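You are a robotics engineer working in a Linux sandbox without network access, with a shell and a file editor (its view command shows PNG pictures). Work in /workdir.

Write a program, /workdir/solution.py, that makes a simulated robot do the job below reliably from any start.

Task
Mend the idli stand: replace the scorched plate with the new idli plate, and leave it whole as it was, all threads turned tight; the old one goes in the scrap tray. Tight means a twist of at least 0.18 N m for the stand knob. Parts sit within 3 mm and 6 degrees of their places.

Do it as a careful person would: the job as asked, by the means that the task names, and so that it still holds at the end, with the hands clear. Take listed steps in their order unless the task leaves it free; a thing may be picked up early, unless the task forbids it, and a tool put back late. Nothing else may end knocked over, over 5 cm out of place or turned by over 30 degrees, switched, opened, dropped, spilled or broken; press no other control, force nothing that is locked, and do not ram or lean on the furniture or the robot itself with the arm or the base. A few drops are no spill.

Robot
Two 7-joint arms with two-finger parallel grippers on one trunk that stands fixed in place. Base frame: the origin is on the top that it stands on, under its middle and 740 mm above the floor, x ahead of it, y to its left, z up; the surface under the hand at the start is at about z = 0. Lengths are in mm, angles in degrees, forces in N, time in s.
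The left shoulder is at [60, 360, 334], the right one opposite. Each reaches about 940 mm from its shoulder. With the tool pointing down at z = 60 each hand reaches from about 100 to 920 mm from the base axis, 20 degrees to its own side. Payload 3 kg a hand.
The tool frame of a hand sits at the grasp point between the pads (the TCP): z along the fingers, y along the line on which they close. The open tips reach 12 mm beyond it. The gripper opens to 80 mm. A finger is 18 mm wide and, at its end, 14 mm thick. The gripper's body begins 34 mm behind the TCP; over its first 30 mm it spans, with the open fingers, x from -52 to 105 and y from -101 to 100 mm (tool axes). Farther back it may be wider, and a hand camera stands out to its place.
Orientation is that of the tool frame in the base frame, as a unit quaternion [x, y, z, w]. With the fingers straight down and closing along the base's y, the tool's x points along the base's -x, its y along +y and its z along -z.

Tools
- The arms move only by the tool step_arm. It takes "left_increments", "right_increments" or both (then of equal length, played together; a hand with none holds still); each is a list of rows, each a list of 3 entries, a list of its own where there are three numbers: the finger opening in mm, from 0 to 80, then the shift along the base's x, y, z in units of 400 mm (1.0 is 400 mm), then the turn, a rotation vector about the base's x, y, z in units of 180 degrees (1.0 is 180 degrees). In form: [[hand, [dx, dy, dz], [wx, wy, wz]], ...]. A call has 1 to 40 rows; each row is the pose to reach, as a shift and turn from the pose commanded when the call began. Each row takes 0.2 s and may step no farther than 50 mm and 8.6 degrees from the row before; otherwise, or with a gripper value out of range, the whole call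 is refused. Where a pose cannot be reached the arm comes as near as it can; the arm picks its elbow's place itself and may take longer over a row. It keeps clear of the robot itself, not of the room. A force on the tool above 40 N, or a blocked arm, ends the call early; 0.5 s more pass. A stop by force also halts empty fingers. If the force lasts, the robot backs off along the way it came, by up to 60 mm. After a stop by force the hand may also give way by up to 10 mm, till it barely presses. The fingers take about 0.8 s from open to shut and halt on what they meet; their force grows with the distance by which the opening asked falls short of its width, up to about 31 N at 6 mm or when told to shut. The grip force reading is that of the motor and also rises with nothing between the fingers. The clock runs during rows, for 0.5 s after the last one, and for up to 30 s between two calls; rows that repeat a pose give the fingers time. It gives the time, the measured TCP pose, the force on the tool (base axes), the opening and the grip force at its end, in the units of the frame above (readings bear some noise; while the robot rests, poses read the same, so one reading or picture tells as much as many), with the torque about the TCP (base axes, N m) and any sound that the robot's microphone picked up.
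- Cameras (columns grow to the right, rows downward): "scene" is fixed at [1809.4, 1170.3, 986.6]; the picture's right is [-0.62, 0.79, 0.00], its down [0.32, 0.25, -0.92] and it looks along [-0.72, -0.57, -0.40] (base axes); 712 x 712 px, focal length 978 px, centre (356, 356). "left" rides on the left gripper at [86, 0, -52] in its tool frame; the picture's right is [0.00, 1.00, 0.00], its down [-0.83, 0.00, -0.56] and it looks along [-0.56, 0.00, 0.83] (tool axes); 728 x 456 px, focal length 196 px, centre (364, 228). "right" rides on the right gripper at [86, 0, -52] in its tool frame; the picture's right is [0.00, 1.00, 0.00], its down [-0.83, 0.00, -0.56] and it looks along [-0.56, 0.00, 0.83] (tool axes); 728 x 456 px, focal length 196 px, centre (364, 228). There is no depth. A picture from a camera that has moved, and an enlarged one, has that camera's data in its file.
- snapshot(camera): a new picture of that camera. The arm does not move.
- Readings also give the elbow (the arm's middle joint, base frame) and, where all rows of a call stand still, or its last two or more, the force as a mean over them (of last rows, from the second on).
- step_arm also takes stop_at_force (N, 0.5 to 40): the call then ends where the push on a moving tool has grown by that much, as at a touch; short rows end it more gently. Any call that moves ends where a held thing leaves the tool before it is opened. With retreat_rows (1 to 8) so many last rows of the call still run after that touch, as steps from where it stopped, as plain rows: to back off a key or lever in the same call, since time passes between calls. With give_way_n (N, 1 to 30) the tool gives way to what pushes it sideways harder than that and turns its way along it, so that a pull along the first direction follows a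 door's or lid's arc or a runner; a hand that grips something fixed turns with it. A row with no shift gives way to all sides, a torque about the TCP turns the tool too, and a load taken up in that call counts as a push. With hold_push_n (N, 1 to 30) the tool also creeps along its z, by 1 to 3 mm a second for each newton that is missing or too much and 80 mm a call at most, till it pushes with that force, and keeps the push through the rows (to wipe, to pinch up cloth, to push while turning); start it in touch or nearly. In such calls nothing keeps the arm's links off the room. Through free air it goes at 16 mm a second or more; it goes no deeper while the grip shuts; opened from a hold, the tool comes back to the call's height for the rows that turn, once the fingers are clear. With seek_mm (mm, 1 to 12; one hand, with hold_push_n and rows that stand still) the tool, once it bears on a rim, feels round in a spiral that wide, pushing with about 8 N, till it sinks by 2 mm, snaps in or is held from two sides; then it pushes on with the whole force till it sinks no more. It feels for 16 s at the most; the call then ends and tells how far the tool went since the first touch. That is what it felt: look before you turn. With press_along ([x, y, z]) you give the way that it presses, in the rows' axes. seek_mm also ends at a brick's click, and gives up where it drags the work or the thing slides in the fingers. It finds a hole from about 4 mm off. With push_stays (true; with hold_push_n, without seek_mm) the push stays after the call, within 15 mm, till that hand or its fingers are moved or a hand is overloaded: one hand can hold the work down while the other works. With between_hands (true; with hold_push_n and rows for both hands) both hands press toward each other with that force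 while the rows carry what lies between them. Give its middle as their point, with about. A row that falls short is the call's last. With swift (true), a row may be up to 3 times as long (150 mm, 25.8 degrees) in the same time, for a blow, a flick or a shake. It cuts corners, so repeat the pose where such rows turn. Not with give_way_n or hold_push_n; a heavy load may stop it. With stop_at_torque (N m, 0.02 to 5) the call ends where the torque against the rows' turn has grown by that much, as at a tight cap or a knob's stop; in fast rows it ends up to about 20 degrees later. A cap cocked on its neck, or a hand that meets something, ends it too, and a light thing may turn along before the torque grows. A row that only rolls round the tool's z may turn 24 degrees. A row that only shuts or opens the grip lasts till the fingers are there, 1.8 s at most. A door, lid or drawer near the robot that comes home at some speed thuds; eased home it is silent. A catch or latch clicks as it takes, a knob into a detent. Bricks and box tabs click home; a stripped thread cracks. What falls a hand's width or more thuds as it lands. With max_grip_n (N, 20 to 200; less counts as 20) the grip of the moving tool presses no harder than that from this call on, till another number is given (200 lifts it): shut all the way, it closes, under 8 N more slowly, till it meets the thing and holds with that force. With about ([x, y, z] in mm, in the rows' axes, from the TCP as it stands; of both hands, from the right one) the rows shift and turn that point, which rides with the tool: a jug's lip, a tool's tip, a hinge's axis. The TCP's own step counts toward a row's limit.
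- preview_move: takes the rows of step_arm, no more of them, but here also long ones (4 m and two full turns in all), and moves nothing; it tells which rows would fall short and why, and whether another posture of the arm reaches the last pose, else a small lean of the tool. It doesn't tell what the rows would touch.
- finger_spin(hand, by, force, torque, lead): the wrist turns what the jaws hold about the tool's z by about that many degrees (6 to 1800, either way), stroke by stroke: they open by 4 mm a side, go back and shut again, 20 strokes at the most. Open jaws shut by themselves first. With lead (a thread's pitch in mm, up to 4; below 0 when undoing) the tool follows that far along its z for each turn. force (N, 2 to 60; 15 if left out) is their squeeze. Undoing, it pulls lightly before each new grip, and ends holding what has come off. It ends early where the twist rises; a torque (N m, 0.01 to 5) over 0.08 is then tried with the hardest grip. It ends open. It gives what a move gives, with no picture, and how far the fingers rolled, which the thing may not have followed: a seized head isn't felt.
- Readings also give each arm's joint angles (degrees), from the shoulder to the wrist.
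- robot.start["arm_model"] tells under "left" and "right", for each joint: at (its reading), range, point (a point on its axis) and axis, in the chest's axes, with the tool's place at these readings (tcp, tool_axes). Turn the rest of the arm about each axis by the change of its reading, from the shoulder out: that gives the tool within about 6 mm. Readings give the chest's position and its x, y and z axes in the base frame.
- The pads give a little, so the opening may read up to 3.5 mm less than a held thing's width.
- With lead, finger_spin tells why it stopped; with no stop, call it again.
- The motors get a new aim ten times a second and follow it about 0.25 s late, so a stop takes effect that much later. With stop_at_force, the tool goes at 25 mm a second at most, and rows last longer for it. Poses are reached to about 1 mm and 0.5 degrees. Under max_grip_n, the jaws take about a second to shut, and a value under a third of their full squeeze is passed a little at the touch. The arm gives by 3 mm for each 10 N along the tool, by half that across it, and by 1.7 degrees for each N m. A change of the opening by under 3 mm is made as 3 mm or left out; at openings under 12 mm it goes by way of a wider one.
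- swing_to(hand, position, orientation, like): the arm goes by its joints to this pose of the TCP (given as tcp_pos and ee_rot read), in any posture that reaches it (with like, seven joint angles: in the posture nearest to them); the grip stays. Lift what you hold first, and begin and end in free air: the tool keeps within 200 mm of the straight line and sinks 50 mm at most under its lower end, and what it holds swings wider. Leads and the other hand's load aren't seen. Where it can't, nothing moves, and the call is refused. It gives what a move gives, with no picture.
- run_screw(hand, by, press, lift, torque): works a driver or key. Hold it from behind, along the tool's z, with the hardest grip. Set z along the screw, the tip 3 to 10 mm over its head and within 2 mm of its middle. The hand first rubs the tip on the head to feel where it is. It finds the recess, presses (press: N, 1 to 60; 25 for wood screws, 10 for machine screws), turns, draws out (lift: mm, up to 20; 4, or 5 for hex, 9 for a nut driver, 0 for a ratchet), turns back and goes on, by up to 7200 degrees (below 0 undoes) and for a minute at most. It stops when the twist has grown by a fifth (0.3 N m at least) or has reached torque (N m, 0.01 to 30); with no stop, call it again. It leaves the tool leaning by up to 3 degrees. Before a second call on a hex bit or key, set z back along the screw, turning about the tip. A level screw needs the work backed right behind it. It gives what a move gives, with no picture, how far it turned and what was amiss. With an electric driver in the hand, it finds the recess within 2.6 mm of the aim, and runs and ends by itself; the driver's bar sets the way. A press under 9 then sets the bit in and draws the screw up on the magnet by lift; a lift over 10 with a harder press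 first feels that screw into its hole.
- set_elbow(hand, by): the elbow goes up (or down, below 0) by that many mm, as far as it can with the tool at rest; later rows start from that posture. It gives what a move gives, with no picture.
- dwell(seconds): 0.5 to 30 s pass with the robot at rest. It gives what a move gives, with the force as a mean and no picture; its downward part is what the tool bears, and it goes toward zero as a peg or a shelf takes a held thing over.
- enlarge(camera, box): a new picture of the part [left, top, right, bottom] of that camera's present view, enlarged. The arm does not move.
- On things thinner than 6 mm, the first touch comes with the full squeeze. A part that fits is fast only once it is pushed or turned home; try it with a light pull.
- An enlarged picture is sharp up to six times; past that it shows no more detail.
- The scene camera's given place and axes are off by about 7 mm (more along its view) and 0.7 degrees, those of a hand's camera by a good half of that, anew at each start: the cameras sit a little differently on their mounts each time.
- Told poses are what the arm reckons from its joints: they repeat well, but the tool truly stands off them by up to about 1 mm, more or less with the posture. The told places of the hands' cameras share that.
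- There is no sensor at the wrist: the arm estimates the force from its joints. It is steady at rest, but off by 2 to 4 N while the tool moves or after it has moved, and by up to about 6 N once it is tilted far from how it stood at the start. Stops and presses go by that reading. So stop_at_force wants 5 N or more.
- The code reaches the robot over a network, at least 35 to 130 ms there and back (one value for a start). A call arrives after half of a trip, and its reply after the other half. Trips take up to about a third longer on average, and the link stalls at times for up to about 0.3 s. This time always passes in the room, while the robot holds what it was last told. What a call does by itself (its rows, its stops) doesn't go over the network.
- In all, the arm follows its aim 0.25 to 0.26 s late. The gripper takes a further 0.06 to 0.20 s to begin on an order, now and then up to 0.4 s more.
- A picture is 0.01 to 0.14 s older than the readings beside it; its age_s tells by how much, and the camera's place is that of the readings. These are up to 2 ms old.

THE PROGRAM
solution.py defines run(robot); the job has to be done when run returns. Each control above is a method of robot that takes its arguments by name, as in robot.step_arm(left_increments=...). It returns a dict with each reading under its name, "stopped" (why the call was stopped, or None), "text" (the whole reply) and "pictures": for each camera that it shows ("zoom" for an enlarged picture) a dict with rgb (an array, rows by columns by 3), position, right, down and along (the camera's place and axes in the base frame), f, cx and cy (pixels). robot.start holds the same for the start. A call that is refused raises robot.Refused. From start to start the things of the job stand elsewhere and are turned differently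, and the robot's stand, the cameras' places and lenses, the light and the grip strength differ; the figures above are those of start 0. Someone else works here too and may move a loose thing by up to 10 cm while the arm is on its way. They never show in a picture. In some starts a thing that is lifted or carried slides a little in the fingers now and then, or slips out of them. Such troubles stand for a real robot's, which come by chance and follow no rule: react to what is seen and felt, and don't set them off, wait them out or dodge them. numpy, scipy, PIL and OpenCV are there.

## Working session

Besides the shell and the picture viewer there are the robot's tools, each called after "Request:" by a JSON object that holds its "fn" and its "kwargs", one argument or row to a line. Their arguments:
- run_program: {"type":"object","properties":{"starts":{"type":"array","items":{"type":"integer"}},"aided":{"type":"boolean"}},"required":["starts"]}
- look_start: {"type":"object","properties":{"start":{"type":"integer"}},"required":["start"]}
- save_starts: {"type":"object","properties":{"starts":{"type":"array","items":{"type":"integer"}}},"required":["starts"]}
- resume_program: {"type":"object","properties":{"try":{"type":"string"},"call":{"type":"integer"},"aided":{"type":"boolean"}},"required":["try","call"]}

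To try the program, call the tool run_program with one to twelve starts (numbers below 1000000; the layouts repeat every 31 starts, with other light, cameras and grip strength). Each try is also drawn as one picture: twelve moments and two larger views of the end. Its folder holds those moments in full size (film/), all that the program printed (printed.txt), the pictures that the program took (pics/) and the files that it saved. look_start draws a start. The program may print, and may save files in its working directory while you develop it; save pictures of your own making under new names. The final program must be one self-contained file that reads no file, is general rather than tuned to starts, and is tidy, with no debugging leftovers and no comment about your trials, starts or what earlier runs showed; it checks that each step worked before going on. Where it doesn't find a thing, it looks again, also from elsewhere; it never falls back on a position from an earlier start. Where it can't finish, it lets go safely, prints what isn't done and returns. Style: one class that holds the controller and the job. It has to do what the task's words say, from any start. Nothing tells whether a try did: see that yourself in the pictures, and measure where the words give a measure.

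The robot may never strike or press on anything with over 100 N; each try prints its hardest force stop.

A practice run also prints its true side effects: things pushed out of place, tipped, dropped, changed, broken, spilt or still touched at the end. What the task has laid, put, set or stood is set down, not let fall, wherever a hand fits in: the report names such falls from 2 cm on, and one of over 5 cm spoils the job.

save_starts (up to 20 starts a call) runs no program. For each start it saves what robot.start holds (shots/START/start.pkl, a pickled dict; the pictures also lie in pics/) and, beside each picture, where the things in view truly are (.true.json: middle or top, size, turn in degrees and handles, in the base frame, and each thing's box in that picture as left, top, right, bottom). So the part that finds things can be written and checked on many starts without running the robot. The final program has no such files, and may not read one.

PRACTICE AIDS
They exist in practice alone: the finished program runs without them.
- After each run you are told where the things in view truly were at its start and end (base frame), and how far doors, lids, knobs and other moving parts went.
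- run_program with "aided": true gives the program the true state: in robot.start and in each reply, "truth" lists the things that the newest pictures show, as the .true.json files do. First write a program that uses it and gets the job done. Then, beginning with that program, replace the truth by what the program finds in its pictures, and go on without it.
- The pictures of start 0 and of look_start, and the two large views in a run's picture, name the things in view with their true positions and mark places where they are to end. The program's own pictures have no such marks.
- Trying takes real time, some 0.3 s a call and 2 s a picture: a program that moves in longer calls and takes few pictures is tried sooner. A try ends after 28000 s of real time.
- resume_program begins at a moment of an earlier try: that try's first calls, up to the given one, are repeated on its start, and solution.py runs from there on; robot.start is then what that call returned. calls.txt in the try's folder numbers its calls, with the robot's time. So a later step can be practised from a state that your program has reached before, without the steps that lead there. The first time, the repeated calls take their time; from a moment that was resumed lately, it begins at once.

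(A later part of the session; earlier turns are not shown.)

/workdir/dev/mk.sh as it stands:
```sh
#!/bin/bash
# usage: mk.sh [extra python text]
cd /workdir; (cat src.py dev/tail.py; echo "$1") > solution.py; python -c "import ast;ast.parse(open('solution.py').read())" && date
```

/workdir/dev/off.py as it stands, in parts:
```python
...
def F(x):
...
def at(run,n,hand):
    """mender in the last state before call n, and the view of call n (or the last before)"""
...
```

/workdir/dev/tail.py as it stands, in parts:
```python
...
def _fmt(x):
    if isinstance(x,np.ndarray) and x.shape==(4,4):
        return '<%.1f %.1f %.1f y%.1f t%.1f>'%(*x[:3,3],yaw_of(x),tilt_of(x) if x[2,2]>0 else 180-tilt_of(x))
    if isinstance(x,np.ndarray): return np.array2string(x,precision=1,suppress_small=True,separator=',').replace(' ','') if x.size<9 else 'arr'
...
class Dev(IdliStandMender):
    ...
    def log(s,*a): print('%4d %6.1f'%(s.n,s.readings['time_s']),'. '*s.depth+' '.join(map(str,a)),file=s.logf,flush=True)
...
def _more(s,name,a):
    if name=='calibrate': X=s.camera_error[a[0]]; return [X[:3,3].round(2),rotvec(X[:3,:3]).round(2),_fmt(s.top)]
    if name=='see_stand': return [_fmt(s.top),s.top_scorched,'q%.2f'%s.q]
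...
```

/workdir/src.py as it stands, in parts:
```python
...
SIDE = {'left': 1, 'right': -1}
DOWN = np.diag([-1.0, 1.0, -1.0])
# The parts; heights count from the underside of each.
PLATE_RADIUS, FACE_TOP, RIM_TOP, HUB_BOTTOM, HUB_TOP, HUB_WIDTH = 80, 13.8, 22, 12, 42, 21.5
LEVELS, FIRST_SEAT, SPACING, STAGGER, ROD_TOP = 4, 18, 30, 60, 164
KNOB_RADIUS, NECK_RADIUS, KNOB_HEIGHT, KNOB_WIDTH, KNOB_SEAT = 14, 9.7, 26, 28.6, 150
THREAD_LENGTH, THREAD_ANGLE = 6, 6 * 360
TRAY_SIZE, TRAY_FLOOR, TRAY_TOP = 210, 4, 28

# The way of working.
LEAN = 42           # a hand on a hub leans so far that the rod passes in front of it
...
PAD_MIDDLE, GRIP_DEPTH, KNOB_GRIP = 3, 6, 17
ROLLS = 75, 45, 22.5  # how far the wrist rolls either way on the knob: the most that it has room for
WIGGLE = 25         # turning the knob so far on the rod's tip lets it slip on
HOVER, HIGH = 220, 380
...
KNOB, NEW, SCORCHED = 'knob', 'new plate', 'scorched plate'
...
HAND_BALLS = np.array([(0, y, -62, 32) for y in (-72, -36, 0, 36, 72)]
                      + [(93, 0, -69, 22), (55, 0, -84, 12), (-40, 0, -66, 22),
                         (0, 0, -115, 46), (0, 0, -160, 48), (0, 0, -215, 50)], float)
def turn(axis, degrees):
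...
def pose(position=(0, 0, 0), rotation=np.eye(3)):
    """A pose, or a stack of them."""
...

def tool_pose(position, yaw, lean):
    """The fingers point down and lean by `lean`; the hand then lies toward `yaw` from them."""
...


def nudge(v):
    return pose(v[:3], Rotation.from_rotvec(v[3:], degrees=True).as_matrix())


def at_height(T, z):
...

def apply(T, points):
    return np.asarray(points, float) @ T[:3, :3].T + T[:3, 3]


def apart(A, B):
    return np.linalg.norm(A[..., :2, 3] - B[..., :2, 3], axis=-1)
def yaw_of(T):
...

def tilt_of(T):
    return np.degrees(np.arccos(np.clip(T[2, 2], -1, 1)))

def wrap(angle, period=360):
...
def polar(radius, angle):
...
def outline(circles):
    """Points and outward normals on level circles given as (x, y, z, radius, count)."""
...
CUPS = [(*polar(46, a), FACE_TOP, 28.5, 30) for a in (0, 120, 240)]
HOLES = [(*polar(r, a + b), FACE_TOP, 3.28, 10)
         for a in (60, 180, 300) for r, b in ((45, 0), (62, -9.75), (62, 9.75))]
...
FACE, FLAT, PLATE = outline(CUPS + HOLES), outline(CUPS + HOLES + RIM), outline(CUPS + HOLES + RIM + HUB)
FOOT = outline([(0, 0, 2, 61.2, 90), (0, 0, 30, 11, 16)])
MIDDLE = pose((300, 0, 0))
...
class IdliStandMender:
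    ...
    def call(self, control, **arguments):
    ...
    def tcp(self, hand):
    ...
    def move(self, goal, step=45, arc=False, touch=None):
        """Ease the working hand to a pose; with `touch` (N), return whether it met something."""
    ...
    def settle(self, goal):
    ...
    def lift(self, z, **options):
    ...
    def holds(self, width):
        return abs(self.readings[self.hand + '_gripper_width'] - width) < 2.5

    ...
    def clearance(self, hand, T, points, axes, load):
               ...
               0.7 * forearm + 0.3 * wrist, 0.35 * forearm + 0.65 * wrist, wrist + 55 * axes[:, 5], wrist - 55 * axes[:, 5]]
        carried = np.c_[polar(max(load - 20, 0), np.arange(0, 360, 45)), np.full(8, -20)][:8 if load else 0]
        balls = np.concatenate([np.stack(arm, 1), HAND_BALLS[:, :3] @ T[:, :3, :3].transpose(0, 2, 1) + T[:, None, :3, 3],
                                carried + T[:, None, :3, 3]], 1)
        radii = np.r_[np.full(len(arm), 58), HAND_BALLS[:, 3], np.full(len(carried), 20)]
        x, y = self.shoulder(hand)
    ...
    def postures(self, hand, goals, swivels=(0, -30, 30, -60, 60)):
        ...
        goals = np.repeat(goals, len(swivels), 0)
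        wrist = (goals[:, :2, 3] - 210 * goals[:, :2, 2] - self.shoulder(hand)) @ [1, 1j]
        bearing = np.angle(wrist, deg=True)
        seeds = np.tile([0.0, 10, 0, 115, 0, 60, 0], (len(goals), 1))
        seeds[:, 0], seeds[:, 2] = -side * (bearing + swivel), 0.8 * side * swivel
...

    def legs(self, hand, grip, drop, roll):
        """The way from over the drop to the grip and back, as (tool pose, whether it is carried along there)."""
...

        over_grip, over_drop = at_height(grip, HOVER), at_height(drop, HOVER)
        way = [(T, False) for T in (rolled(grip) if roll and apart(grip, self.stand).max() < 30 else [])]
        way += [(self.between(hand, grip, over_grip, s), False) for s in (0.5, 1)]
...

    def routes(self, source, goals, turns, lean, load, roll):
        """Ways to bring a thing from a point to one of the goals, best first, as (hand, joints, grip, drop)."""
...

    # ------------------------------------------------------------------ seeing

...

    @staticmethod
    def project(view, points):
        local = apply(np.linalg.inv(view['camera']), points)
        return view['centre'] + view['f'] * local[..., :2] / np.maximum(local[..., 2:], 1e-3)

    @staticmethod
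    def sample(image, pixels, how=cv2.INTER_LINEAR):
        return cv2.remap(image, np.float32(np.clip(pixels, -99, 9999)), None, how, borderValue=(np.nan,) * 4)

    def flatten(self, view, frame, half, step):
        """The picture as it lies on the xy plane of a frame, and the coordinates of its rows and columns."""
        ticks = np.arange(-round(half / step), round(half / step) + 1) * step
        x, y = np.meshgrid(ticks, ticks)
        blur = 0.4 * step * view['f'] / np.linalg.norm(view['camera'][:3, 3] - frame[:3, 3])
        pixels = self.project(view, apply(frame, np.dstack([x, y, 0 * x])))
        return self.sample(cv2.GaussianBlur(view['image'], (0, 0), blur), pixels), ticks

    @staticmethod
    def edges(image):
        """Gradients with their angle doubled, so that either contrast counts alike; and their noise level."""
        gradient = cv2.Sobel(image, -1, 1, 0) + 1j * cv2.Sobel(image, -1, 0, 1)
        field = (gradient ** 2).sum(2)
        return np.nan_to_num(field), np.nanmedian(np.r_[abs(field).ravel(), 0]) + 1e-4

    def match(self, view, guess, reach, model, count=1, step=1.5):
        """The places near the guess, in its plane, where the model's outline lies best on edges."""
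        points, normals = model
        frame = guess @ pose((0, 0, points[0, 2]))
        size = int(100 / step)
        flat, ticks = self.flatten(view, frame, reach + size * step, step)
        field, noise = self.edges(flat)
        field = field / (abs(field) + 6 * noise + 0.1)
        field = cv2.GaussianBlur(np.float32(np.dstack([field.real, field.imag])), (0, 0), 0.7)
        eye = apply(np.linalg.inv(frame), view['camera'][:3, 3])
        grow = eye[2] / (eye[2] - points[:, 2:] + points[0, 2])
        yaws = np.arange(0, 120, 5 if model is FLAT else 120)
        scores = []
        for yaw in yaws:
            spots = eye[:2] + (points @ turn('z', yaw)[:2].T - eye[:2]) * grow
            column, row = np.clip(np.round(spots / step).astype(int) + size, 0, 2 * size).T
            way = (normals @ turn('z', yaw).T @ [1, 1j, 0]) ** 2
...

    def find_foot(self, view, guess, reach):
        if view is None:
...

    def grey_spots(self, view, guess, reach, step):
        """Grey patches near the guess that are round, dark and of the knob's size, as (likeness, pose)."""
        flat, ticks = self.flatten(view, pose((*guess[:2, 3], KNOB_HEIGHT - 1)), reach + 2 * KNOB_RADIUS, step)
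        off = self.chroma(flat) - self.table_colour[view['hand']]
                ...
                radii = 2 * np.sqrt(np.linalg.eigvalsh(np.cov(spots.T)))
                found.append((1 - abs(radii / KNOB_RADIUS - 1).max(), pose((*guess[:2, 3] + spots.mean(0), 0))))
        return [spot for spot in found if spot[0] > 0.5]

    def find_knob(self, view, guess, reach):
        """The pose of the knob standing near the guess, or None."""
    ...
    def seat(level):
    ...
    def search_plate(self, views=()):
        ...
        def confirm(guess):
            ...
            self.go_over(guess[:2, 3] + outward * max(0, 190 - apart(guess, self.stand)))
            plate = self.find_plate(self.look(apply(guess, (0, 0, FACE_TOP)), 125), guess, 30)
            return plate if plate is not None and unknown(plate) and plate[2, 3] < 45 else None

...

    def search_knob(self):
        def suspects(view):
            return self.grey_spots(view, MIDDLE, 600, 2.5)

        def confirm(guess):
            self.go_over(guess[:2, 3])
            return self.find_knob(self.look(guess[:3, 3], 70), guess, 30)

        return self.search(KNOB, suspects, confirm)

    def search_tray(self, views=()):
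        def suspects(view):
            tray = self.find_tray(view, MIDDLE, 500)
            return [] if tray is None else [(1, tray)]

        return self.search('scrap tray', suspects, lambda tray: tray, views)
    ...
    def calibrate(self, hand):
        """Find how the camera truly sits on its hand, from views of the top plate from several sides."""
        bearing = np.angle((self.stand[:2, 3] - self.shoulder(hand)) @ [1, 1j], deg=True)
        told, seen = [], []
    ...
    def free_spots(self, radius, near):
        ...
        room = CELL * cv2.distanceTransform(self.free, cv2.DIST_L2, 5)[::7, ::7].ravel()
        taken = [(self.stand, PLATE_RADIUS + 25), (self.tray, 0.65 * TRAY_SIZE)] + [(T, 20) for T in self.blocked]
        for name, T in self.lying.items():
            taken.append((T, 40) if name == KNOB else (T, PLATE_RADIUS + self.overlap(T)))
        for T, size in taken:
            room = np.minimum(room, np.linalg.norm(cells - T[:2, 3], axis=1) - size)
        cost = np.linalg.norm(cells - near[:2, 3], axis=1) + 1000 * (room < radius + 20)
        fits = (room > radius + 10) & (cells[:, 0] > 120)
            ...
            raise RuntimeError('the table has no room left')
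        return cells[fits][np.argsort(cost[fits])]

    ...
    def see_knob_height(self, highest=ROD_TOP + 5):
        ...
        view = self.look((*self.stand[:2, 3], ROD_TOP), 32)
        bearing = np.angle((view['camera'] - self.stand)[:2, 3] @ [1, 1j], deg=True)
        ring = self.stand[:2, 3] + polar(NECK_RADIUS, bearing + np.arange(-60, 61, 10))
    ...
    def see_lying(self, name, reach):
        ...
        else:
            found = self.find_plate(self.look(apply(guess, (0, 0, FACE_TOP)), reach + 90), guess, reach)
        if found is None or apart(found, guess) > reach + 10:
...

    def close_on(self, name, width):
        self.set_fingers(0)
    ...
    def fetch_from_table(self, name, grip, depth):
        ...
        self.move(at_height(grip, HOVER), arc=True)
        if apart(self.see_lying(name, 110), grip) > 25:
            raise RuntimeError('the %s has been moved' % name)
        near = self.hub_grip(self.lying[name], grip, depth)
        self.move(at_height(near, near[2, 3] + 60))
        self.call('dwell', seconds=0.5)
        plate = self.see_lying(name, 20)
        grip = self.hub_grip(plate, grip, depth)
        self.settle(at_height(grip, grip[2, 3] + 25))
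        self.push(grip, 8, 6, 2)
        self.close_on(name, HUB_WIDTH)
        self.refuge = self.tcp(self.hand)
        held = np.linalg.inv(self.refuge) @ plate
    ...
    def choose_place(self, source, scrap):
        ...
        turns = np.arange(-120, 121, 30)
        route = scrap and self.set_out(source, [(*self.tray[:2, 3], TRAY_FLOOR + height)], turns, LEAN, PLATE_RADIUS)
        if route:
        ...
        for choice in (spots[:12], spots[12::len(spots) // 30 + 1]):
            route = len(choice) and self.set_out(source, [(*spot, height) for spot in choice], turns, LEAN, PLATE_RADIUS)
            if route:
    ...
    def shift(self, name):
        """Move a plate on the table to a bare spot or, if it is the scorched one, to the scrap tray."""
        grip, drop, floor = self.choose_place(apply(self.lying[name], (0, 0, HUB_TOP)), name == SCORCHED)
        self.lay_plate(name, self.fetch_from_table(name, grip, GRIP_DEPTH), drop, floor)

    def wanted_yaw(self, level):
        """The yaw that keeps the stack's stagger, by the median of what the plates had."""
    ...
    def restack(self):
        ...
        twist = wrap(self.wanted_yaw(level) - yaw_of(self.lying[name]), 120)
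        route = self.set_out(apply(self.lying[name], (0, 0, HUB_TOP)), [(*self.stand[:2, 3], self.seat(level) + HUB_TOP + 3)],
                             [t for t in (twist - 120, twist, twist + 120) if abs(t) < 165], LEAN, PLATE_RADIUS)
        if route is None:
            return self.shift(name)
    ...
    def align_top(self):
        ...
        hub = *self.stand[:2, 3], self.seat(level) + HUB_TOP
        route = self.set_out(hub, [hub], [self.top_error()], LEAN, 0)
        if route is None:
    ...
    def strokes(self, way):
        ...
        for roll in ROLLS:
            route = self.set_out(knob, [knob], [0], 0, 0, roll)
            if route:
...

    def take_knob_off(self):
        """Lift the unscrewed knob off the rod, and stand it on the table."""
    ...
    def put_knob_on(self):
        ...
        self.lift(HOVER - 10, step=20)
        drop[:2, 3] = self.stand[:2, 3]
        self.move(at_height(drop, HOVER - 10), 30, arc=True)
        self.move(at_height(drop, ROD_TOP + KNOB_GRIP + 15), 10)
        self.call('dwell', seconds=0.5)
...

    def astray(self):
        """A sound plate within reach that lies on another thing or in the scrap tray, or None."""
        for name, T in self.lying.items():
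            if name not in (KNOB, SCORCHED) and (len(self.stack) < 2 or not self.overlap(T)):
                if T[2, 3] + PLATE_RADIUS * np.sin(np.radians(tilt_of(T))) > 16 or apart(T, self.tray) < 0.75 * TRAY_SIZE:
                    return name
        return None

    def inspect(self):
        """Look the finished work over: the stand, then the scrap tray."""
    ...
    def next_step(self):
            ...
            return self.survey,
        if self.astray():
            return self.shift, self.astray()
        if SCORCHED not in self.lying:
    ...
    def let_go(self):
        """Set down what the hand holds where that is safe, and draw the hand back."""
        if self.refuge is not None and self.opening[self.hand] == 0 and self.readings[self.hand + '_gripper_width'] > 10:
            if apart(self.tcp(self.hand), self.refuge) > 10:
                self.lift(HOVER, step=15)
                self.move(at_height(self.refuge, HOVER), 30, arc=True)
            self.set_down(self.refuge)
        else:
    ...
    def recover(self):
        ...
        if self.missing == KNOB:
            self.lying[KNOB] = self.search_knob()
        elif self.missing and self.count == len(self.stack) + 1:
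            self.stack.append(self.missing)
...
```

```bash
cd /workdir && python - <<'E'
s=open('src.py').read()
def rep(a,b,n=1):
    global s
    assert s.count(a)==n,(s.count(a),a)
    s=s.replace(a,b)
def block(start,end,new):
    global s
    i=s.index(start); j=s.index(end,i)
    s=s[:i]+new+s[j:]
rep("PLATE_RADIUS, FACE_TOP, RIM_TOP, HUB_BOTTOM, HUB_TOP, HUB_WIDTH = 80, 13.8, 22, 12, 42, 21.5","PLATE_RADIUS, FACE_TOP, RIM_TOP, HUB_BOTTOM, HUB_TOP = 80, 13.8, 22, 12, 42")
rep("KNOB_RADIUS, NECK_RADIUS, KNOB_HEIGHT, KNOB_WIDTH, KNOB_SEAT = 14, 9.7, 26, 28.6, 150","KNOB_RADIUS, NECK_RADIUS, KNOB_HEIGHT, KNOB_SEAT = 14.4, 9.7, 26, 150")
rep("TRAY_SIZE, TRAY_FLOOR, TRAY_TOP = 210, 4, 28\n","TRAY_SIZE, TRAY_FLOOR, TRAY_TOP = 210, 4, 28\nHUB_WIDTH, KNOB_WIDTH, RIM_WIDTH = (19, 24), (23, 33), (3, 14)  # the least and most that the shut fingers read on each\n")
rep("WIGGLE = 25 ","TIPPING = 50, -30   # from one lean to the other the hand turns a knob on the table by nearly a quarter\nSCOOP = 44          # banked so far, the open hand gets one fingertip down to the table\nWIGGLE = 25 ")
block("def tool_pose","def nudge",'''def tool_pose(position, yaw, lean, bank=0):
    """The fingers point down; the hand then leans toward `yaw` from them, or banks to the right of that."""
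    return pose(position, turn('z', yaw) @ turn('y', lean) @ turn('x', bank) @ DOWN)


def scoop_pose(side, out=71, z=48, bank=SCOOP):
    """The hand banked toward +x, with the finger of one side below the other."""
    return tool_pose((out, 0, z), 90 * side, 0, bank * side)


def transfers(source, goals, turns, leans, yaws=np.arange(-180, 180, 15)):
    """All pairs of a grip at the source and a drop at a goal, with the first and the last lean."""
    yaw, goal, twist = (a.ravel() for a in np.meshgrid(yaws, np.arange(len(goals)), turns))
    return np.stack([tool_pose(source, yaw, leans[0]), tool_pose(np.array(goals)[goal], yaw + twist, leans[-1])], 1)


''')
rep('''def apply(T, points):
    return np.asarray(points, float) @ T[:3, :3].T + T[:3, 3]
''','''def apply(T, points):
    """Points given in a frame, or in each of a stack of frames, as points of the base frame."""
    shift = T[:3, 3] if T.ndim == 2 else T[..., None, :3, 3]
    return np.asarray(points, float) @ np.swapaxes(T[..., :3, :3], -1, -2) + shift
''')
rep('''def tilt_of(T):''','''def heading_of(vector):
    return np.degrees(np.arctan2(vector[..., 1], vector[..., 0]))


def tilt_of(T):''')
rep("FOOT = outline(","""UNDERSIDE = outline(CUPS + HOLES + [(0, 0, FACE_TOP, 78.3, 48), (0, 0, FACE_TOP, 79.7, 24), (0, 0, FACE_TOP, 5.5, 24)])
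OVERTURN = pose((0, 0, FACE_TOP + HUB_BOTTOM), turn('x', 180))  # puts a plate's underside where its face was
KNOB_PARTS = (outline([(0, 0, -7.5, KNOB_RADIUS, 24), (0, 0, 7, KNOB_RADIUS, 24), (0, 0, 9, 1, 4)])[0],
              outline([(0, 0, -17, NECK_RADIUS, 24), (0, 0, -7.5, NECK_RADIUS, 24)])[0])
KNOB_RESTS = [pose((0, 0, 17))] + [pose((0, 0, KNOB_RADIUS), turn('z', a) @ turn('y', 90)) for a in range(0, 360, 10)]
FOOT = outline(""")
rep("return abs(self.readings[self.hand + '_gripper_width'] - width) < 2.5","return width[0] < self.readings[self.hand + '_gripper_width'] < width[1]")
rep('''        carried = np.c_[polar(max(load - 20, 0), np.arange(0, 360, 45)), np.full(8, -20)][:8 if load else 0]
        balls = np.concatenate([np.stack(arm, 1), HAND_BALLS[:, :3] @ T[:, :3, :3].transpose(0, 2, 1) + T[:, None, :3, 3],
                                carried + T[:, None, :3, 3]], 1)
''','''        carried = np.c_[polar(max(load - 20, 0), np.arange(0, 360, 45)), np.full(8, HOVER - 20)][:8 if load else 0]
        balls = np.concatenate([np.stack(arm, 1), apply(T, HAND_BALLS[:, :3]), carried + T[:, None, :3, 3] * (1, 1, 0)], 1)
''')
rep('''        wrist = (goals[:, :2, 3] - 210 * goals[:, :2, 2] - self.shoulder(hand)) @ [1, 1j]
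        bearing = np.angle(wrist, deg=True)
''','''        bearing = heading_of(goals[:, :2, 3] - 210 * goals[:, :2, 2] - self.shoulder(hand))
''')
rep("np.angle((self.stand[:2, 3] - self.shoulder(hand)) @ [1, 1j], deg=True)","heading_of(self.stand[:2, 3] - self.shoulder(hand))")
rep("np.angle((view['camera'] - self.stand)[:2, 3] @ [1, 1j], deg=True)","heading_of((view['camera'] - self.stand)[:2, 3])")
rep("def legs(self, hand, grip, drop, roll):","def legs(self, hand, grip, drop, roll, height):")
rep("at_height(grip, HOVER), at_height(drop, HOVER)\n","at_height(grip, height), at_height(drop, height)\n")
block("    def routes(","    # ------------------------------------------------------------------ seeing",'''    def routes(self, pairs, load, roll, height):
        """The pairs of grip and drop that an arm has a clear way for, best first, as (hand, joints, grip, drop)."""
        found = []
        grips, index = np.unique(pairs[:, 0], axis=0, return_inverse=True)
        for hand in SIDE:
            joints, margin = self.postures(hand, grips)
            pair, posture = np.nonzero(((margin > 0) & (margin >= np.sort(margin, 1)[:, -2:-1]))[index.ravel()])
            if not len(pair):
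                continue
            grip, drop = pairs[pair, 0], pairs[pair, 1]
            joints, margin = self.track(hand, joints[index.ravel()[pair], posture], grip, 0)
            for T, carried in self.legs(hand, grip, drop, roll, height):
                alive = margin > 0
                if alive.any():
                    joints[alive], left = self.track(hand, joints[alive], T[alive], load=load * carried)
                    margin[alive] = np.minimum(margin[alive], left)
            effort = apart(grip, drop) + abs(wrap(yaw_of(drop) - yaw_of(grip))) + 2 * abs(joints[:, 2]) + abs(joints[:, 4])
            merit = margin - effort / 30 + 4 * (hand == self.hand)
            found += [(merit[i], hand, joints[i], grip[i], drop[i]) for i in np.nonzero(margin > 0)[0]]
        return [route[1:] for route in sorted(found, key=lambda route: -route[0])]

    def set_out(self, pairs, load, roll=0, height=HOVER):
        """Choose a route that the arm confirms and hover over its far end; return (grip, drop), or None."""
        tried = []
        for hand, joints, grip, drop in self.routes(pairs, load, roll, height) if len(pairs) else ():
            if any(hand == other and abs(joints - posture).max() < 20 for other, posture in tried):
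                continue
            tried.append((hand, joints))
            self.take_turn(hand)
            if self.swing(hand, at_height(drop, HIGH), joints):
                way = [T for T, _ in self.legs(hand, grip, drop, roll, height)]
                if self.in_reach(way[::-1] + [grip]):
                    self.lift(height)
                    self.call('dwell', seconds=0.5)
                    return grip, drop
            if len(tried) > 12:
                break
        return None

    def room(self, points, handled=None):
        """How far points of the table are from the things on it, but for the one being handled."""
        taken = [(self.stand, PLATE_RADIUS + 25), (self.tray, 0.65 * TRAY_SIZE)] + [(T, 20) for T in self.blocked]
        taken += [(T, 40 if name == KNOB else PLATE_RADIUS + self.overlap(T)) for name, T in self.lying.items() if name != handled]
        return np.min([np.linalg.norm(points[..., :2] - T[:2, 3], axis=-1) - size for T, size in taken], 0)

    def with_room(self, pairs, handled):
        """Those pairs of grip and drop in which a hand that comes low keeps off the other things."""
        balls, radii = apply(pairs, HAND_BALLS[:, :3]), HAND_BALLS[:, 3]
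        return pairs[((self.room(balls, handled) > radii) | (balls[..., 2] - radii > HUB_TOP + 4)).all((1, 2))]

''')
rep('''        taken = [(self.stand, PLATE_RADIUS + 25), (self.tray, 0.65 * TRAY_SIZE)] + [(T, 20) for T in self.blocked]
        for name, T in self.lying.items():
            taken.append((T, 40) if name == KNOB else (T, PLATE_RADIUS + self.overlap(T)))
        for T, size in taken:
            room = np.minimum(room, np.linalg.norm(cells - T[:2, 3], axis=1) - size)
''','''        room = np.minimum(room, self.room(cells))
''')
rep("    def find_foot(",'''    def find_loose_plate(self, view, guess, reach):
        """As find_plate, for a plate on the table, which may lie upside down."""
        T = self.find_plate(view, guess @ OVERTURN if tilt_of(guess) > 90 else guess, reach)
        if T is not None and T[2, 3] > 10:
            (_, upright), (underside, overturned) = (self.fit(view, T, model, (1.5, 1, 0.7, 0.5)) for model in (PLATE, UNDERSIDE))
            if overturned > upright:
                return underside @ OVERTURN
        return T

    def find_foot(''')
rep("plate = self.find_plate(self.look(apply(guess, (0, 0, FACE_TOP)), 125), guess, 30)","plate = self.find_loose_plate(self.look(apply(guess, (0, 0, FACE_TOP)), 125), guess, 30)")
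rep("plate[2, 3] < 45 else None","plate[2, 3] < 60 else None")
rep("found = self.find_plate(self.look(apply(guess, (0, 0, FACE_TOP)), reach + 90), guess, reach)","found = self.find_loose_plate(self.look(apply(guess, (0, 0, FACE_TOP)), reach + 90), guess, reach)")
block("    def find_knob(","    @staticmethod\n    def chroma",'''    @staticmethod
    def slopes(image, blur):
        image = cv2.GaussianBlur(np.float32(image), (0, 0), blur)
        return np.nan_to_num(np.dstack([cv2.Sobel(image, -1, 1, 0), cv2.Sobel(image, -1, 0, 1)]))

    def find_knob(self, view, guess, reach):
        """The knob near the guess, by its dark silhouette: the spot under its head, with z along its axis; or None."""
        if view is None:
            return None
        for reach, step in ((reach, 1), (6, 0.4)):
            frame, size = pose(guess[:3, 3] + (0, 0, KNOB_RADIUS)), int(32 / step)
            flat, ticks = self.flatten(view, frame, reach + size * step, step)
            field = self.slopes(flat[..., :2].mean(2), 0.8) / step
            field /= np.linalg.norm(field, axis=2, keepdims=True) + 0.6
            eye, scores = (view['camera'] - frame)[:3, 3], []
            for rest in KNOB_RESTS:
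                silhouette = np.full((2 * size + 1, 2 * size + 1), 255, np.uint8)
                for part in KNOB_PARTS:
                    rays = apply(rest, part) - (0, 0, KNOB_RADIUS) - eye
                    spots = (eye - rays * eye[2] / rays[:, 2:])[:, :2] / step + size
                    cv2.fillConvexPoly(silhouette, cv2.convexHull(np.int32(16 * spots)), 0, shift=4)
                kernel = self.slopes(silhouette, 0.7)
                scores.append(cv2.matchTemplate(field, kernel / np.linalg.norm(kernel, axis=2).sum(), cv2.TM_CCORR))
            k, row, column = np.unravel_index(np.argmax(scores), np.shape(scores))
            guess = pose(guess[:3, 3] + (ticks[size + column], ticks[size + row], 0), KNOB_RESTS[k][:3, :3])
        self.knob_score = np.max(scores)
        if np.max(scores) < 0.45:
            return None
        return guess @ pose(rotation=turn('x', 180)) if k == 0 and self.shows_bore(view, guess) else guess

    def shows_bore(self, view, knob):
        """Whether the end of the knob that is up has a dark hole in it."""
        flat = self.flatten(view, pose(knob[:3, 3] + (0, 0, KNOB_HEIGHT)), 11, 0.5)[0].mean(2)
        x, y = np.meshgrid(*[np.arange(-7, 7.1, 0.5)] * 2)
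        hole = np.hypot(x, y) < 2.6
        ring = [(np.hypot(*(np.array([x, y]).T - polar(5.3, a)).T) < 1.6) for a in range(0, 360, 45)]
        hole, *ring = (cv2.matchTemplate(np.nan_to_num(flat), np.float32(part / part.sum()), cv2.TM_CCORR) for part in [hole] + ring)
        self.bore_score = (np.min(ring, 0) - hole).max()
        return self.bore_score > 0.1

''')
rep('''    def grey_spots(self, view, guess, reach, step):
        """Grey patches near the guess that are round, dark and of the knob's size, as (likeness, pose)."""
        flat, ticks = self.flatten(view, pose((*guess[:2, 3], KNOB_HEIGHT - 1)), reach + 2 * KNOB_RADIUS, step)''','''    def grey_spots(self, view):
        """Grey patches on the table that are round, dark and of the knob's size, as (likeness, pose)."""
        flat, ticks = self.flatten(view, at_height(MIDDLE, KNOB_RADIUS), 630, 2.5)''')
rep("pose((*guess[:2, 3] + spots.mean(0), 0))))","pose((*MIDDLE[:2, 3] + spots.mean(0), 0))))")
block("    def search_knob(","    def search_tray(",'''    def search_knob(self):
        """Note where the knob is: on the rod, on the top plate, or on the table; begin over the stand."""
        def confirm(guess):
            self.go_over(guess[:2, 3])
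            return self.find_knob(self.look(guess[:3, 3], 70), guess, 30)

        view = self.look((*self.stand[:2, 3], ROD_TOP), 110)
        if self.find_knob(view, at_height(self.stand, KNOB_SEAT + THREAD_LENGTH), 3) is not None:
            self.screwed = self.screwed or 0
        else:
            knob = self.find_knob(view, at_height(self.stand, self.top[2, 3] + 6), 65)
            self.screwed = None
            self.lying[KNOB] = self.search(KNOB, self.grey_spots, confirm) if knob is None else knob

''')
rep("            self.lying[KNOB] = self.search_knob()\n","            self.search_knob()\n")
# set_out callers
rep("self.set_out(source, [(*self.tray[:2, 3], TRAY_FLOOR + height)], turns, LEAN, PLATE_RADIUS)","self.set_out(transfers(source, [(*self.tray[:2, 3], TRAY_FLOOR + height)], turns, [LEAN]), PLATE_RADIUS)")
rep("route = len(choice) and self.set_out(source, [(*spot, height) for spot in choice], turns, LEAN, PLATE_RADIUS)","route = len(choice) and self.set_out(transfers(source, choice + (0, 0, height), turns, [LEAN]), PLATE_RADIUS)")
rep("        return cells[fits][np.argsort(cost[fits])]","        return np.pad(cells[fits][np.argsort(cost[fits])], ((0, 0), (0, 1)))")
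rep('''        route = self.set_out(apply(self.lying[name], (0, 0, HUB_TOP)), [(*self.stand[:2, 3], self.seat(level) + HUB_TOP + 3)],
                             [t for t in (twist - 120, twist, twist + 120) if abs(t) < 165], LEAN, PLATE_RADIUS)
''','''        turns = [angle for angle in (twist - 120, twist, twist + 120) if abs(angle) < 165]
        goal = *self.stand[:2, 3], self.seat(level) + HUB_TOP + 3
        route = self.set_out(transfers(apply(self.lying[name], (0, 0, HUB_TOP)), [goal], turns, [LEAN]), PLATE_RADIUS)
''')
rep("self.set_out(hub, [hub], [self.top_error()], LEAN, 0)","self.set_out(transfers(hub, [hub], [self.top_error()], [LEAN]), 0)")
rep("self.set_out(knob, [knob], [0], 0, 0, roll)","self.set_out(transfers(knob, [knob], [0], [0]), 0, roll)")
rep('''        """Move a plate on the table to a bare spot or, if it is the scorched one, to the scrap tray."""
''','''        """Move a plate on the table to a bare spot or, if it is the scorched one, to the scrap tray."""
        if tilt_of(self.lying[name]) > 90:
            return self.flip(name)
''')
rep('''        if apart(self.see_lying(name, 110), grip) > 25:
            raise RuntimeError('the %s has been moved' % name)
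        near =''','''        self.check_lying(name, 110)
        near =''')
rep("        plate = self.see_lying(name, 20)\n","        plate = self.check_lying(name, 20)\n")
rep("    def close_on(",'''    def check_lying(self, name, reach):
        """As see_lying, for a thing that should still lie as it did."""
        before, found = self.lying[name], self.see_lying(name, reach)
        if apart(found, before) > 25 or found[:3, 2] @ before[:3, 2] < 0.8:
            raise RuntimeError('the %s has been moved' % name)
        return found

    def close_on(''')
rep("    def wanted_yaw(",'''    def flip(self, name):
        """Turn an overturned plate: raise its edge on one finger, pinch it, and let it down on the other finger."""
        def frames(spots, headings):
            return pose(np.reshape(spots, (-1, 1, 3)) * (1, 1, 0), turn('z', np.ravel(headings))).reshape(-1, 4, 4)

        plate = self.lying[name]
        gaps = frames(plate[:3, 3], yaw_of(plate) + np.add.outer((0, 120, 240), (-10, 0, 10)))
        spots = frames(self.free_spots(PLATE_RADIUS + 15, plate)[:120:8], np.arange(0, 360, 30))
        pairs = np.array([(gap @ scoop_pose(side), spot @ scoop_pose(-side)) for side in (1, -1) for gap in gaps for spot in spots
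                          if abs(wrap(yaw_of(spot) - yaw_of(gap))) > 30])
        route = self.set_out(self.with_room(pairs, name), 120, height=HIGH)
        if route is None:
            raise RuntimeError('no arm has room to turn the %s over' % name)
        side = np.sign(route[0][2, 1])
        gap, spot = route[0] @ np.linalg.inv(scoop_pose(side)), route[1] @ np.linalg.inv(scoop_pose(-side))
        self.check_spot(spot, PLATE_RADIUS)
        self.move(at_height(route[0], HIGH), arc=True)
        for z, reach in ((HIGH, 110), (HOVER, 20)):
            self.move(gap @ scoop_pose(side, z=z))
            self.call('dwell', seconds=0.5)
            gap[:2, 3] = self.check_lying(name, reach)[:2, 3]
        self.settle(gap @ scoop_pose(side, z=70))
        self.push(gap @ scoop_pose(side), 5, 6, 2)
        self.missing = name
        del self.lying[name]
        self.move(gap @ scoop_pose(side, 53), 5)
        for tilt, bank in ((16, SCOOP), (30, 40), (43, 31), (55, 22)):
            edge = polar(2 * PLATE_RADIUS, tilt) - (PLATE_RADIUS + 3, 0)
            self.move(gap @ scoop_pose(side, *edge - polar(40, -bank), bank), 8)
        self.set_fingers(24)
        self.move(self.tcp(self.hand) @ pose((0, 0, 12)), 4)
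        self.close_on(name, RIM_WIDTH)
        self.refuge = spot @ scoop_pose(-side, 41, 79)
        self.lift(HIGH, step=20)
        self.move(at_height(self.refuge, HIGH), 25, arc=True)
        self.lift(125, step=25)
        self.move(self.refuge, 5, touch=5)
        self.set_fingers(80)
        self.move(spot @ scoop_pose(-side, 51), 5)
        self.move(spot @ scoop_pose(-side, 85), 4)
        self.release()
        self.lying[name] = spot
        self.see_lying(name, 50)

    def wanted_yaw(''')
rep("self.push(grip, 8, 6, 2)\n\n    def strokes","self.lower(at_height(grip, grip[2, 3] + 4))\n\n    def strokes") if False else None
block("    def take_knob_off(","        drop[:2, 3] = self.stand[:2, 3]\n        self.move(at_height(drop, HOVER - 10), 30, arc=True)\n        self.move(at_height(drop, ROD_TOP",'''    def knob_spots(self, near):
        """Bare places for the knob, at the height at which it is gripped."""
        return self.free_spots(45, near)[:280:7] + (0, 0, KNOB_GRIP)

    def lay_knob(self, drop):
        self.refuge = drop
        self.move(at_height(drop, HOVER - 10), 30, arc=True)
        self.set_down(drop)
        self.lying[KNOB] = pose((*drop[:2, 3], 0))
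        self.see_lying(KNOB, 40)

    def take_knob_off(self):
        """Lift the unscrewed knob off the rod, and stand it on the table."""
        knob = *self.stand[:2, 3], KNOB_SEAT + KNOB_GRIP
        route = self.set_out(transfers(knob, self.knob_spots(self.stand), np.arange(-60, 61, 30), [0]), 20)
        if route is None:
            raise RuntimeError('no arm has a clear way for the knob')
        grip, drop = route
        self.check_spot(drop, 30)
        self.move(at_height(grip, HOVER), arc=True)
        self.call('dwell', seconds=0.5)
        self.check_stand()
        grip = self.knob_grip(grip)
        self.refuge, self.missing = grip, KNOB
        self.reach_round_knob(grip)
        self.close_on(KNOB, KNOB_WIDTH)
        self.lift(grip[2, 3] + 6, step=3)
        self.call('dwell', seconds=0.5)
        self.check_stand()
        if self.top[2, 3] > self.seat(LEVELS - 1) + 3:
            self.screwed, self.missing = 150, None
            return self.set_down(grip)
        self.lift(HOVER - 10, step=8)
        self.screwed = None
        self.lay_knob(drop)

    def fetch_knob(self, grip):
        """Take up the knob from where it lies loose."""
        for z, reach in ((HOVER, 110), (min(HOVER, grip[2, 3] + 90), 20)):
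            self.move(at_height(grip, z), arc=z == HOVER)
            self.call('dwell', seconds=0.5)
            grip[:2, 3] = self.check_lying(KNOB, reach)[:2, 3]
        self.set_fingers(52)
        self.settle(at_height(grip, grip[2, 3] + 30))
        self.lower(at_height(grip, grip[2, 3] + 4))
        self.close_on(KNOB, KNOB_WIDTH)
        self.refuge = self.tcp(self.hand)
        self.lift(HOVER - 10, step=20)

    def right_knob(self):
        """Tip a fallen knob a quarter turn toward upright, or else move it to where there is room for that."""
        knob = self.lying[KNOB]
        source, spots, tilt = knob[:3, 3] + (0, 0, KNOB_GRIP), self.knob_spots(knob), tilt_of(knob)
        yaws = heading_of(knob[:, 2]) + np.arange(0, 360, 360 if 45 < tilt < 135 else 30)
        tipping = [transfers(source, spots, np.arange(-90, 91, 45), TIPPING[::way], yaws + 90 - 90 * way) for way in (1, -1)]
        moving = [transfers(source, spots, (-90, 90), [lean], yaws + a) for lean in (0, LEAN) for a in (0, 90, 180, 270)]
        for pairs in [tipping, moving] if tilt > 45 and knob[2, 3] == 0 else [moving]:
            route = self.set_out(self.with_room(np.concatenate(pairs), KNOB), 20)
            if route:
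                self.check_spot(route[1], 30)
                self.fetch_knob(route[0])
                return self.lay_knob(route[1])
        raise RuntimeError('no arm has a clear way to the fallen knob')

    def put_knob_on(self):
        """Set the knob on the tip of the rod."""
        goal = *self.stand[:2, 3], KNOB_SEAT + KNOB_GRIP
        route = self.set_out(transfers((*self.lying[KNOB][:2, 3], KNOB_GRIP), [goal], np.arange(-90, 91, 30), [0]), 20, WIGGLE)
        if route is None:
            raise RuntimeError('no arm has a clear way for the knob')
        grip, drop = route
        self.check_stand()
        self.fetch_knob(grip)
''')
block("    def astray(","    def inspect(",'''    def astray(self):
        """A sound plate that lies upside down or, within reach, on another thing or in the scrap tray; or None."""
        for name, T in self.lying.items():
            propped = T[2, 3] + PLATE_RADIUS * np.sin(np.radians(tilt_of(T))) > 16 or apart(T, self.tray) < 0.75 * TRAY_SIZE
            if name not in (KNOB, SCORCHED) and (tilt_of(T) > 90 or propped and (len(self.stack) < 2 or not self.overlap(T))):
                return name
        return None

''')
rep('''        if self.astray():
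''','''        if KNOB in self.lying and (tilt_of(self.lying[KNOB]) > 45 or self.lying[KNOB][2, 3] > 0):
            return self.right_knob,
        if self.astray():
''')
rep("self.readings[self.hand + '_gripper_width'] > 10:","self.holds((3, 40)):")
rep('''                self.lift(HOVER, step=15)
                self.move(at_height(self.refuge, HOVER), 30, arc=True)
''','''                height = max(HOVER, self.tcp(self.hand)[2, 3])
                self.lift(height, step=15)
                self.move(at_height(self.refuge, height), 30, arc=True)
''')
open('src.py','w').write(s)
E
cat > dev/k3.py <<'E'
from off import *
import time
# plate side classification
def shares(m,v,T): return [round(m.fit(v,T,mod,(1.5,1,0.7,0.5))[1],2) for mod in (PLATE,UNDERSIDE)]
for c in (65,70,76,81):
    m,v=at('runs/025_start13',c,'left'); T=m.find_plate(v,pose((345,268,3)),30); print(c,F(T),shares(m,v,T),F(m.find_loose_plate(v,pose((345,268,3)),30)))
out=[]
for r in sorted(glob.glob('runs/024_*'))[:8]:
    for l in open(r+'/log.txt'):
        mm=re.match(r' *(\d+) .*see_lying (\w) (?!knob).* -> <(\S+) (\S+) (\S+)',l)
        if mm:
            c=int(mm[1]); m,v=at(r,c,'left' if mm[2]=='l' else 'right'); T=m.find_plate(v,pose([float(mm[i]) for i in (3,4,5)]),20)
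            if T is not None: out.append((*shares(m,v,T),T[2,3],tilt_of(T)))
out=np.array(out); d=out[:,0]-out[:,1]; print(len(out),np.sort(d)[:10].round(2),np.median(d)); print(out[np.argsort(d)[:6]].round(2))
E
python dev/k3.py
```

```text
65 <345.1 268.5 16.2 y-0.7 t1.4> [np.float64(0.43), np.float64(0.63)] <345.0 268.0 40.6 y178.8 t0.6>
70 <345.4 268.4 16.3 y119.1 t0.8> [np.float64(0.46), np.float64(0.69)] <344.6 268.3 40.7 y-60.7 t0.8>
76 <345.2 268.3 15.9 y-1.0 t0.9> [np.float64(0.46), np.float64(0.66)] <344.5 268.0 40.9 y179.4 t0.7>
81 <344.1 267.0 12.5 y-0.1 t6.8> [np.float64(0.48), np.float64(0.49)] <346.2 268.6 38.1 y179.7 t3.8>
95 [0.01 0.01 0.01 0.03 0.04 0.04 0.05 0.06 0.06 0.06] 0.20000000000000007
[[ 0.5   0.49  1.34  1.8 ]
 [ 0.71  0.7  -0.71  2.03]
 [ 0.54  0.53  2.29  3.27]
 [ 0.68  0.65 -1.14  3.53]
 [ 0.72  0.68  1.57  0.91]
 [ 0.51  0.47  0.01  0.3 ]]
```

```bash
cd /workdir && cat > dev/k4.py <<'E'
from off import *
for c in (65,70,76,81):
    m,v=at('runs/025_start13',c,'left'); T=m.find_plate(v,pose((345,268,3)),30)
    T2,q=m.fit(v,T,FACE,(3,2,1.5,1,.7)); print(c,F(T),F(T2),round(q,2),[(F(a),round(b,2)) for a,b in (m.fit(v,T2,mod,(1,0.7,0.5)) for mod in (PLATE,UNDERSIDE))])
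    T3=pose((*T[:2,3],16.2),turn('z',yaw_of(T))); print('   ',[(F(a),round(b,2)) for a,b in (m.fit(v,T3,mod,(2,1,0.7,0.5)) for mod in (PLATE,UNDERSIDE))])
# knob scores: true ones, and false ones on the stand / table
sc=[];bo=[];fa=[];fb=[];fc=[]
for r in sorted(glob.glob('runs/02[34]_*')):
    n=0
    for l in open(r+'/log.txt'):
        mm=re.match(r' *(\d+) .*see_lying (\w) knob (\d+) -> <(\S+) (\S+)',l)
        if mm and not('start30' in r and int(mm[1])>560):
            c=int(mm[1]); m,v=at(r,c,'left' if mm[2]=='l' else 'right')
            T=m.find_knob(v,pose((float(mm[4])+5,float(mm[5])-5,0)),int(mm[3])); sc.append(m.knob_score); bo.append(m.bore_score)
            if T is None or T[2,2]<.9 or np.hypot(T[0,3]-float(mm[4]),T[1,3]-float(mm[5]))>4: print('BAD',r,c,F(T),mm[4],mm[5])
        mm=re.match(r' *(\d+) .*see_stand (\w) -> 4 <(\S+) (\S+)',l)
        if mm and int(mm[1])>380 and n<2:
            n+=1; c=int(mm[1]); m,v=at(r,c,'left' if mm[2]=='l' else 'right')
            m.find_knob(v,pose((float(mm[3]),float(mm[4]),156)),3); fa.append(m.knob_score)
            m.find_knob(v,pose((float(mm[3]),float(mm[4]),114)),65); fb.append(m.knob_score)
print('true',np.sort(sc)[:8].round(2),'bore',np.sort(bo)[-8:].round(2)); print('rod',np.sort(fa).round(2)); print('plate',np.sort(fb).round(2))
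E
python dev/k4.py
```

```text
65 <345.1 268.5 16.2 y-0.7 t1.4> <345.3 268.5 17.3 y-0.8 t3.0> 0.58 [('<345.4 268.4 16.9 y-0.7 t4.1>', np.float64(0.45)), ('<345.0 268.3 14.8 y-1.1 t0.6>', np.float64(0.65))]
    [('<345.0 268.4 15.9 y-0.7 t1.5>', np.float64(0.43)), ('<345.0 268.3 14.8 y-1.2 t0.7>', np.float64(0.63))]
70 <345.4 268.4 16.3 y119.1 t0.8> <345.7 268.4 17.5 y119.2 t1.7> 0.67 [('<345.6 268.4 17.3 y119.1 t1.8>', np.float64(0.45)), ('<344.9 268.3 14.9 y119.3 t0.7>', np.float64(0.68))]
    [('<345.4 268.4 16.2 y119.1 t0.8>', np.float64(0.45)), ('<344.9 268.3 14.9 y119.3 t0.8>', np.float64(0.68))]
76 <345.2 268.3 15.9 y-1.0 t0.9> <345.2 268.3 16.0 y-1.0 t0.9> 0.62 [('<345.2 268.3 15.9 y-1.0 t0.9>', np.float64(0.47)), ('<344.9 268.0 15.1 y-0.8 t0.7>', np.float64(0.65))]
    [('<345.2 268.4 16.4 y-0.6 t1.1>', np.float64(0.47)), ('<344.8 268.0 15.1 y-0.7 t0.7>', np.float64(0.66))]
81 <344.1 267.0 12.5 y-0.1 t6.8> <345.7 267.7 17.4 y-0.7 t1.4> 0.6 [('<345.6 267.8 17.2 y-0.6 t1.7>', np.float64(0.45)), ('<345.7 267.8 15.6 y-0.5 t1.4>', np.float64(0.66))]
    [('<344.5 267.9 12.3 y-0.4 t3.5>', np.float64(0.46)), ('<345.7 267.8 15.5 y-0.4 t1.4>', np.float64(0.63))]
true [0.58 0.61 0.61 0.62 0.62 0.62 0.63 0.63] bore [-0.   -0.   -0.    0.    0.01  0.01  0.01  0.02]
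rod [0.18 0.2  0.2  0.21 0.21 0.21 0.21 0.22 0.23 0.23 0.24 0.24 0.24 0.26
 0.26 0.26 0.27 0.28 0.29 0.29 0.29 0.3  0.3  0.3  0.3  0.31 0.31 0.31
 0.32 0.34 0.36 0.37]
plate [0.26 0.26 0.27 0.28 0.28 0.29 0.29 0.29 0.29 0.3  0.31 0.31 0.32 0.32
 0.32 0.32 0.32 0.32 0.33 0.33 0.33 0.34 0.36 0.36 0.37 0.39 0.4  0.4
 0.41 0.41 0.41 0.43]
```

```bash
cd /workdir && python - <<'E'
s=open('src.py').read()
a='''            (_, upright), (underside, overturned) = (self.fit(view, T, model, (1.5, 1, 0.7, 0.5)) for model in (PLATE, UNDERSIDE))
'''
b='''            face = self.fit(view, T, FACE, (3, 2, 1.5, 1, 0.7))[0]
            (_, upright), (underside, overturned) = (self.fit(view, face, model, (1, 0.7, 0.5)) for model in (PLATE, UNDERSIDE))
'''
assert a in s; s=s.replace(a,b).replace("if np.max(scores) < 0.45:","if np.max(scores) < 0.5:")
open('src.py','w').write(s)
t=open('dev/tail.py').read()
t=t.replace("    if name=='calibrate':","    if name=='see_lying' and a[0]==KNOB: return ['k%.2f b%.2f'%(s.knob_score,getattr(s,'bore_score',0))]\n    if name=='calibrate':")
t=t.replace("tilt_of(x) if x[2,2]>0 else 180-tilt_of(x))","tilt_of(x))")
open('dev/tail.py','w').write(t)
t=open('dev/off.py').read()
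t=t.replace("tilt_of(x) if x[2,2]>0 else 180-tilt_of(x))","tilt_of(x))")
open('dev/off.py','w').write(t)
E
cat > dev/h3.py <<'E'
def trace(d,word):
    def spy(name):
        f=getattr(d,name)
        def g(*a,**k):
            r=f(*a,**k)
            if d.tcp(d.hand)[2,3]<200 or d.opening[d.hand]==0:
                T=d.robot.snapshot(camera=d.hand)['truth']
                d.log(name,_fmt(d.tcp(d.hand)),'w',d.readings[d.hand+'_gripper_width'],'F',d.readings[d.hand+'_wrist_force'],[(t['centre'],t['yaw'],t.get('tilt')) for t in T if word(t)])
            return r
        setattr(d,name,g)
    spy('move'); spy('set_fingers')
def HOOK(d):
    d.see_lying(NEW,20)
    trace(d,lambda t:'plate' in t['name'] and np.hypot(t['centre'][0]-321,t['centre'][1]-104)>20)
    d.flip(NEW)
E
dev/mk.sh "$(cat dev/h3.py)
RESUME='/workdir/runs/025_start13/state_081.pkl'"
```

```text
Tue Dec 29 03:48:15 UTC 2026
```

Request:
{"fn": "resume_program", "kwargs": {
  "try": "025_start13",
  "call": 81,
  "aided": true
}}

```text
start 13: the program ran to its end; ended at 119 s after 1 calls; force stops 0; side effects: none; picture: runs/026_start13/film.png
truly, at the start (base frame, mm): idli stand foot middle [321.0, 104.0, 82.0], turned -65.0 degrees; idli plate middle [345.0, 268.0, 21.0], turned 29.0 degrees; idli plate middle [321.0, 103.0, 69.0], turned 18.0 degrees; idli plate middle [322.0, 104.0, 99.0], turned -31.0 degrees; idli plate middle [321.0, 103.0, 129.0], turned 29.0 degrees; stand knob middle [321.0, 104.0, 163.0], turned -64.0 degrees; scorched plate middle [322.0, 103.0, 39.0], turned -32.0 degrees; scrap top [301.0, -154.0, 4.0], turned -102.0 degrees; idli stand leaflet middle [659.0, 3.0, 133.0], turned -98.0 degrees; scrap tray middle [301.0, -154.0, 14.0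], turned -102.0 degrees
truly, at the end (base frame, mm): idli stand foot middle [321.0, 104.0, 82.0], turned -65.0 degrees; idli plate middle [345.0, 268.0, 21.0], turned 29.0 degrees; idli plate middle [321.0, 103.0, 69.0], turned 18.0 degrees; idli plate middle [322.0, 104.0, 99.0], turned -31.0 degrees; idli plate middle [321.0, 103.0, 129.0], turned 29.0 degrees; stand knob middle [321.0, 104.0, 163.0], turned -64.0 degrees; scorched plate middle [322.0, 103.0, 39.0], turned -32.0 degrees; scrap top [301.0, -154.0, 4.0], turned -102.0 degrees
FAILED
```

```bash
cd /workdir && cut -c1-250 runs/026_start13/log.txt | head -30
```

```text
  82  118.7 see_lying l new plate 20 -> <345.7 268.5 41.5 y179.5 t178.6> q0.64
  82  118.7 Traceback (most recent call last):
  File "solution.py", line 1542, in run
    try: HOOK(d) if HOOK else d.mend()
         ~~~~^^^
  File "solution.py", line 1559, in HOOK
    d.flip(NEW)
    ~~~~~~^^^^^
  File "solution.py", line 1505, in g
    if s.depth==0: s.dump()
                   ~~~~~~^^
  File "solution.py", line 1499, in dump
    pickle.dump({k:v for k,v in s.__dict__.items() if k not in('robot','logf','readings')},open('state_%03d.pkl'%s.n,'wb'))
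    ~~~~~~~~~~~^^^^^^^^^^^^^^^^^^^^^^^^^^^^^^^^^^^^^^^^^^^^^^^^^^^^^^^^^^^^^^^^^^^^^^^^^^^^^^^^^^^^^^^^^^^^^^^^^^^^^^^^^^^^
AttributeError: Can't get local object 'trace.<locals>.spy.<locals>.g'

  82  118.7 4.67 times; it has an f, cx and cy of its own
```

```bash
cd /workdir && sed -i "s/if k not in('robot','logf','readings')}/if k not in('robot','logf','readings') and not callable(v)}/" dev/tail.py && dev/mk.sh "$(cat dev/h3.py)
RESUME='/workdir/runs/025_start13/state_081.pkl'"
```

```text
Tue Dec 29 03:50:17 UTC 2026
```

Request:
{"fn": "resume_program", "kwargs": {
  "try": "025_start13",
  "call": 81,
  "aided": true
}}

```text
start 13: the program ran to its end; ended at 162 s after 40 calls; force stops 0; side effects: none; picture: runs/027_start13/film.png
truly, at the start (base frame, mm): idli stand foot middle [321.0, 104.0, 82.0], turned -65.0 degrees; idli plate middle [345.0, 268.0, 21.0], turned 29.0 degrees; idli plate middle [321.0, 103.0, 69.0], turned 18.0 degrees; idli plate middle [322.0, 104.0, 99.0], turned -31.0 degrees; idli plate middle [321.0, 103.0, 129.0], turned 29.0 degrees; stand knob middle [321.0, 104.0, 163.0], turned -64.0 degrees; scorched plate middle [322.0, 103.0, 39.0], turned -32.0 degrees; scrap top [301.0, -154.0, 4.0], turned -102.0 degrees; idli stand leaflet middle [659.0, 3.0, 133.0], turned -98.0 degrees; scrap tray middle [301.0, -154.0, 14.0], turned -102.0 degrees
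truly, at the end (base frame, mm): idli stand foot middle [321.0, 104.0, 82.0], turned -65.0 degrees; idli plate middle [342.0, 256.0, 21.0], turned 28.0 degrees; idli plate middle [321.0, 104.0, 69.0], turned 18.0 degrees; idli plate middle [322.0, 104.0, 99.0], turned -31.0 degrees; idli plate middle [321.0, 103.0, 129.0], turned 29.0 degrees; stand knob middle [321.0, 104.0, 163.0], turned -64.0 degrees; scorched plate middle [322.0, 103.0, 39.0], turned -32.0 degrees; scrap top [301.0, -154.0, 4.0], turned -102.0 degrees; idli stand leaflet middle [659.0, 3.0, 133.0], turned -98.0 degrees; scrap tray middle [301.0, -154.0, 14.0], turned -102.0 degrees
FAILED
```

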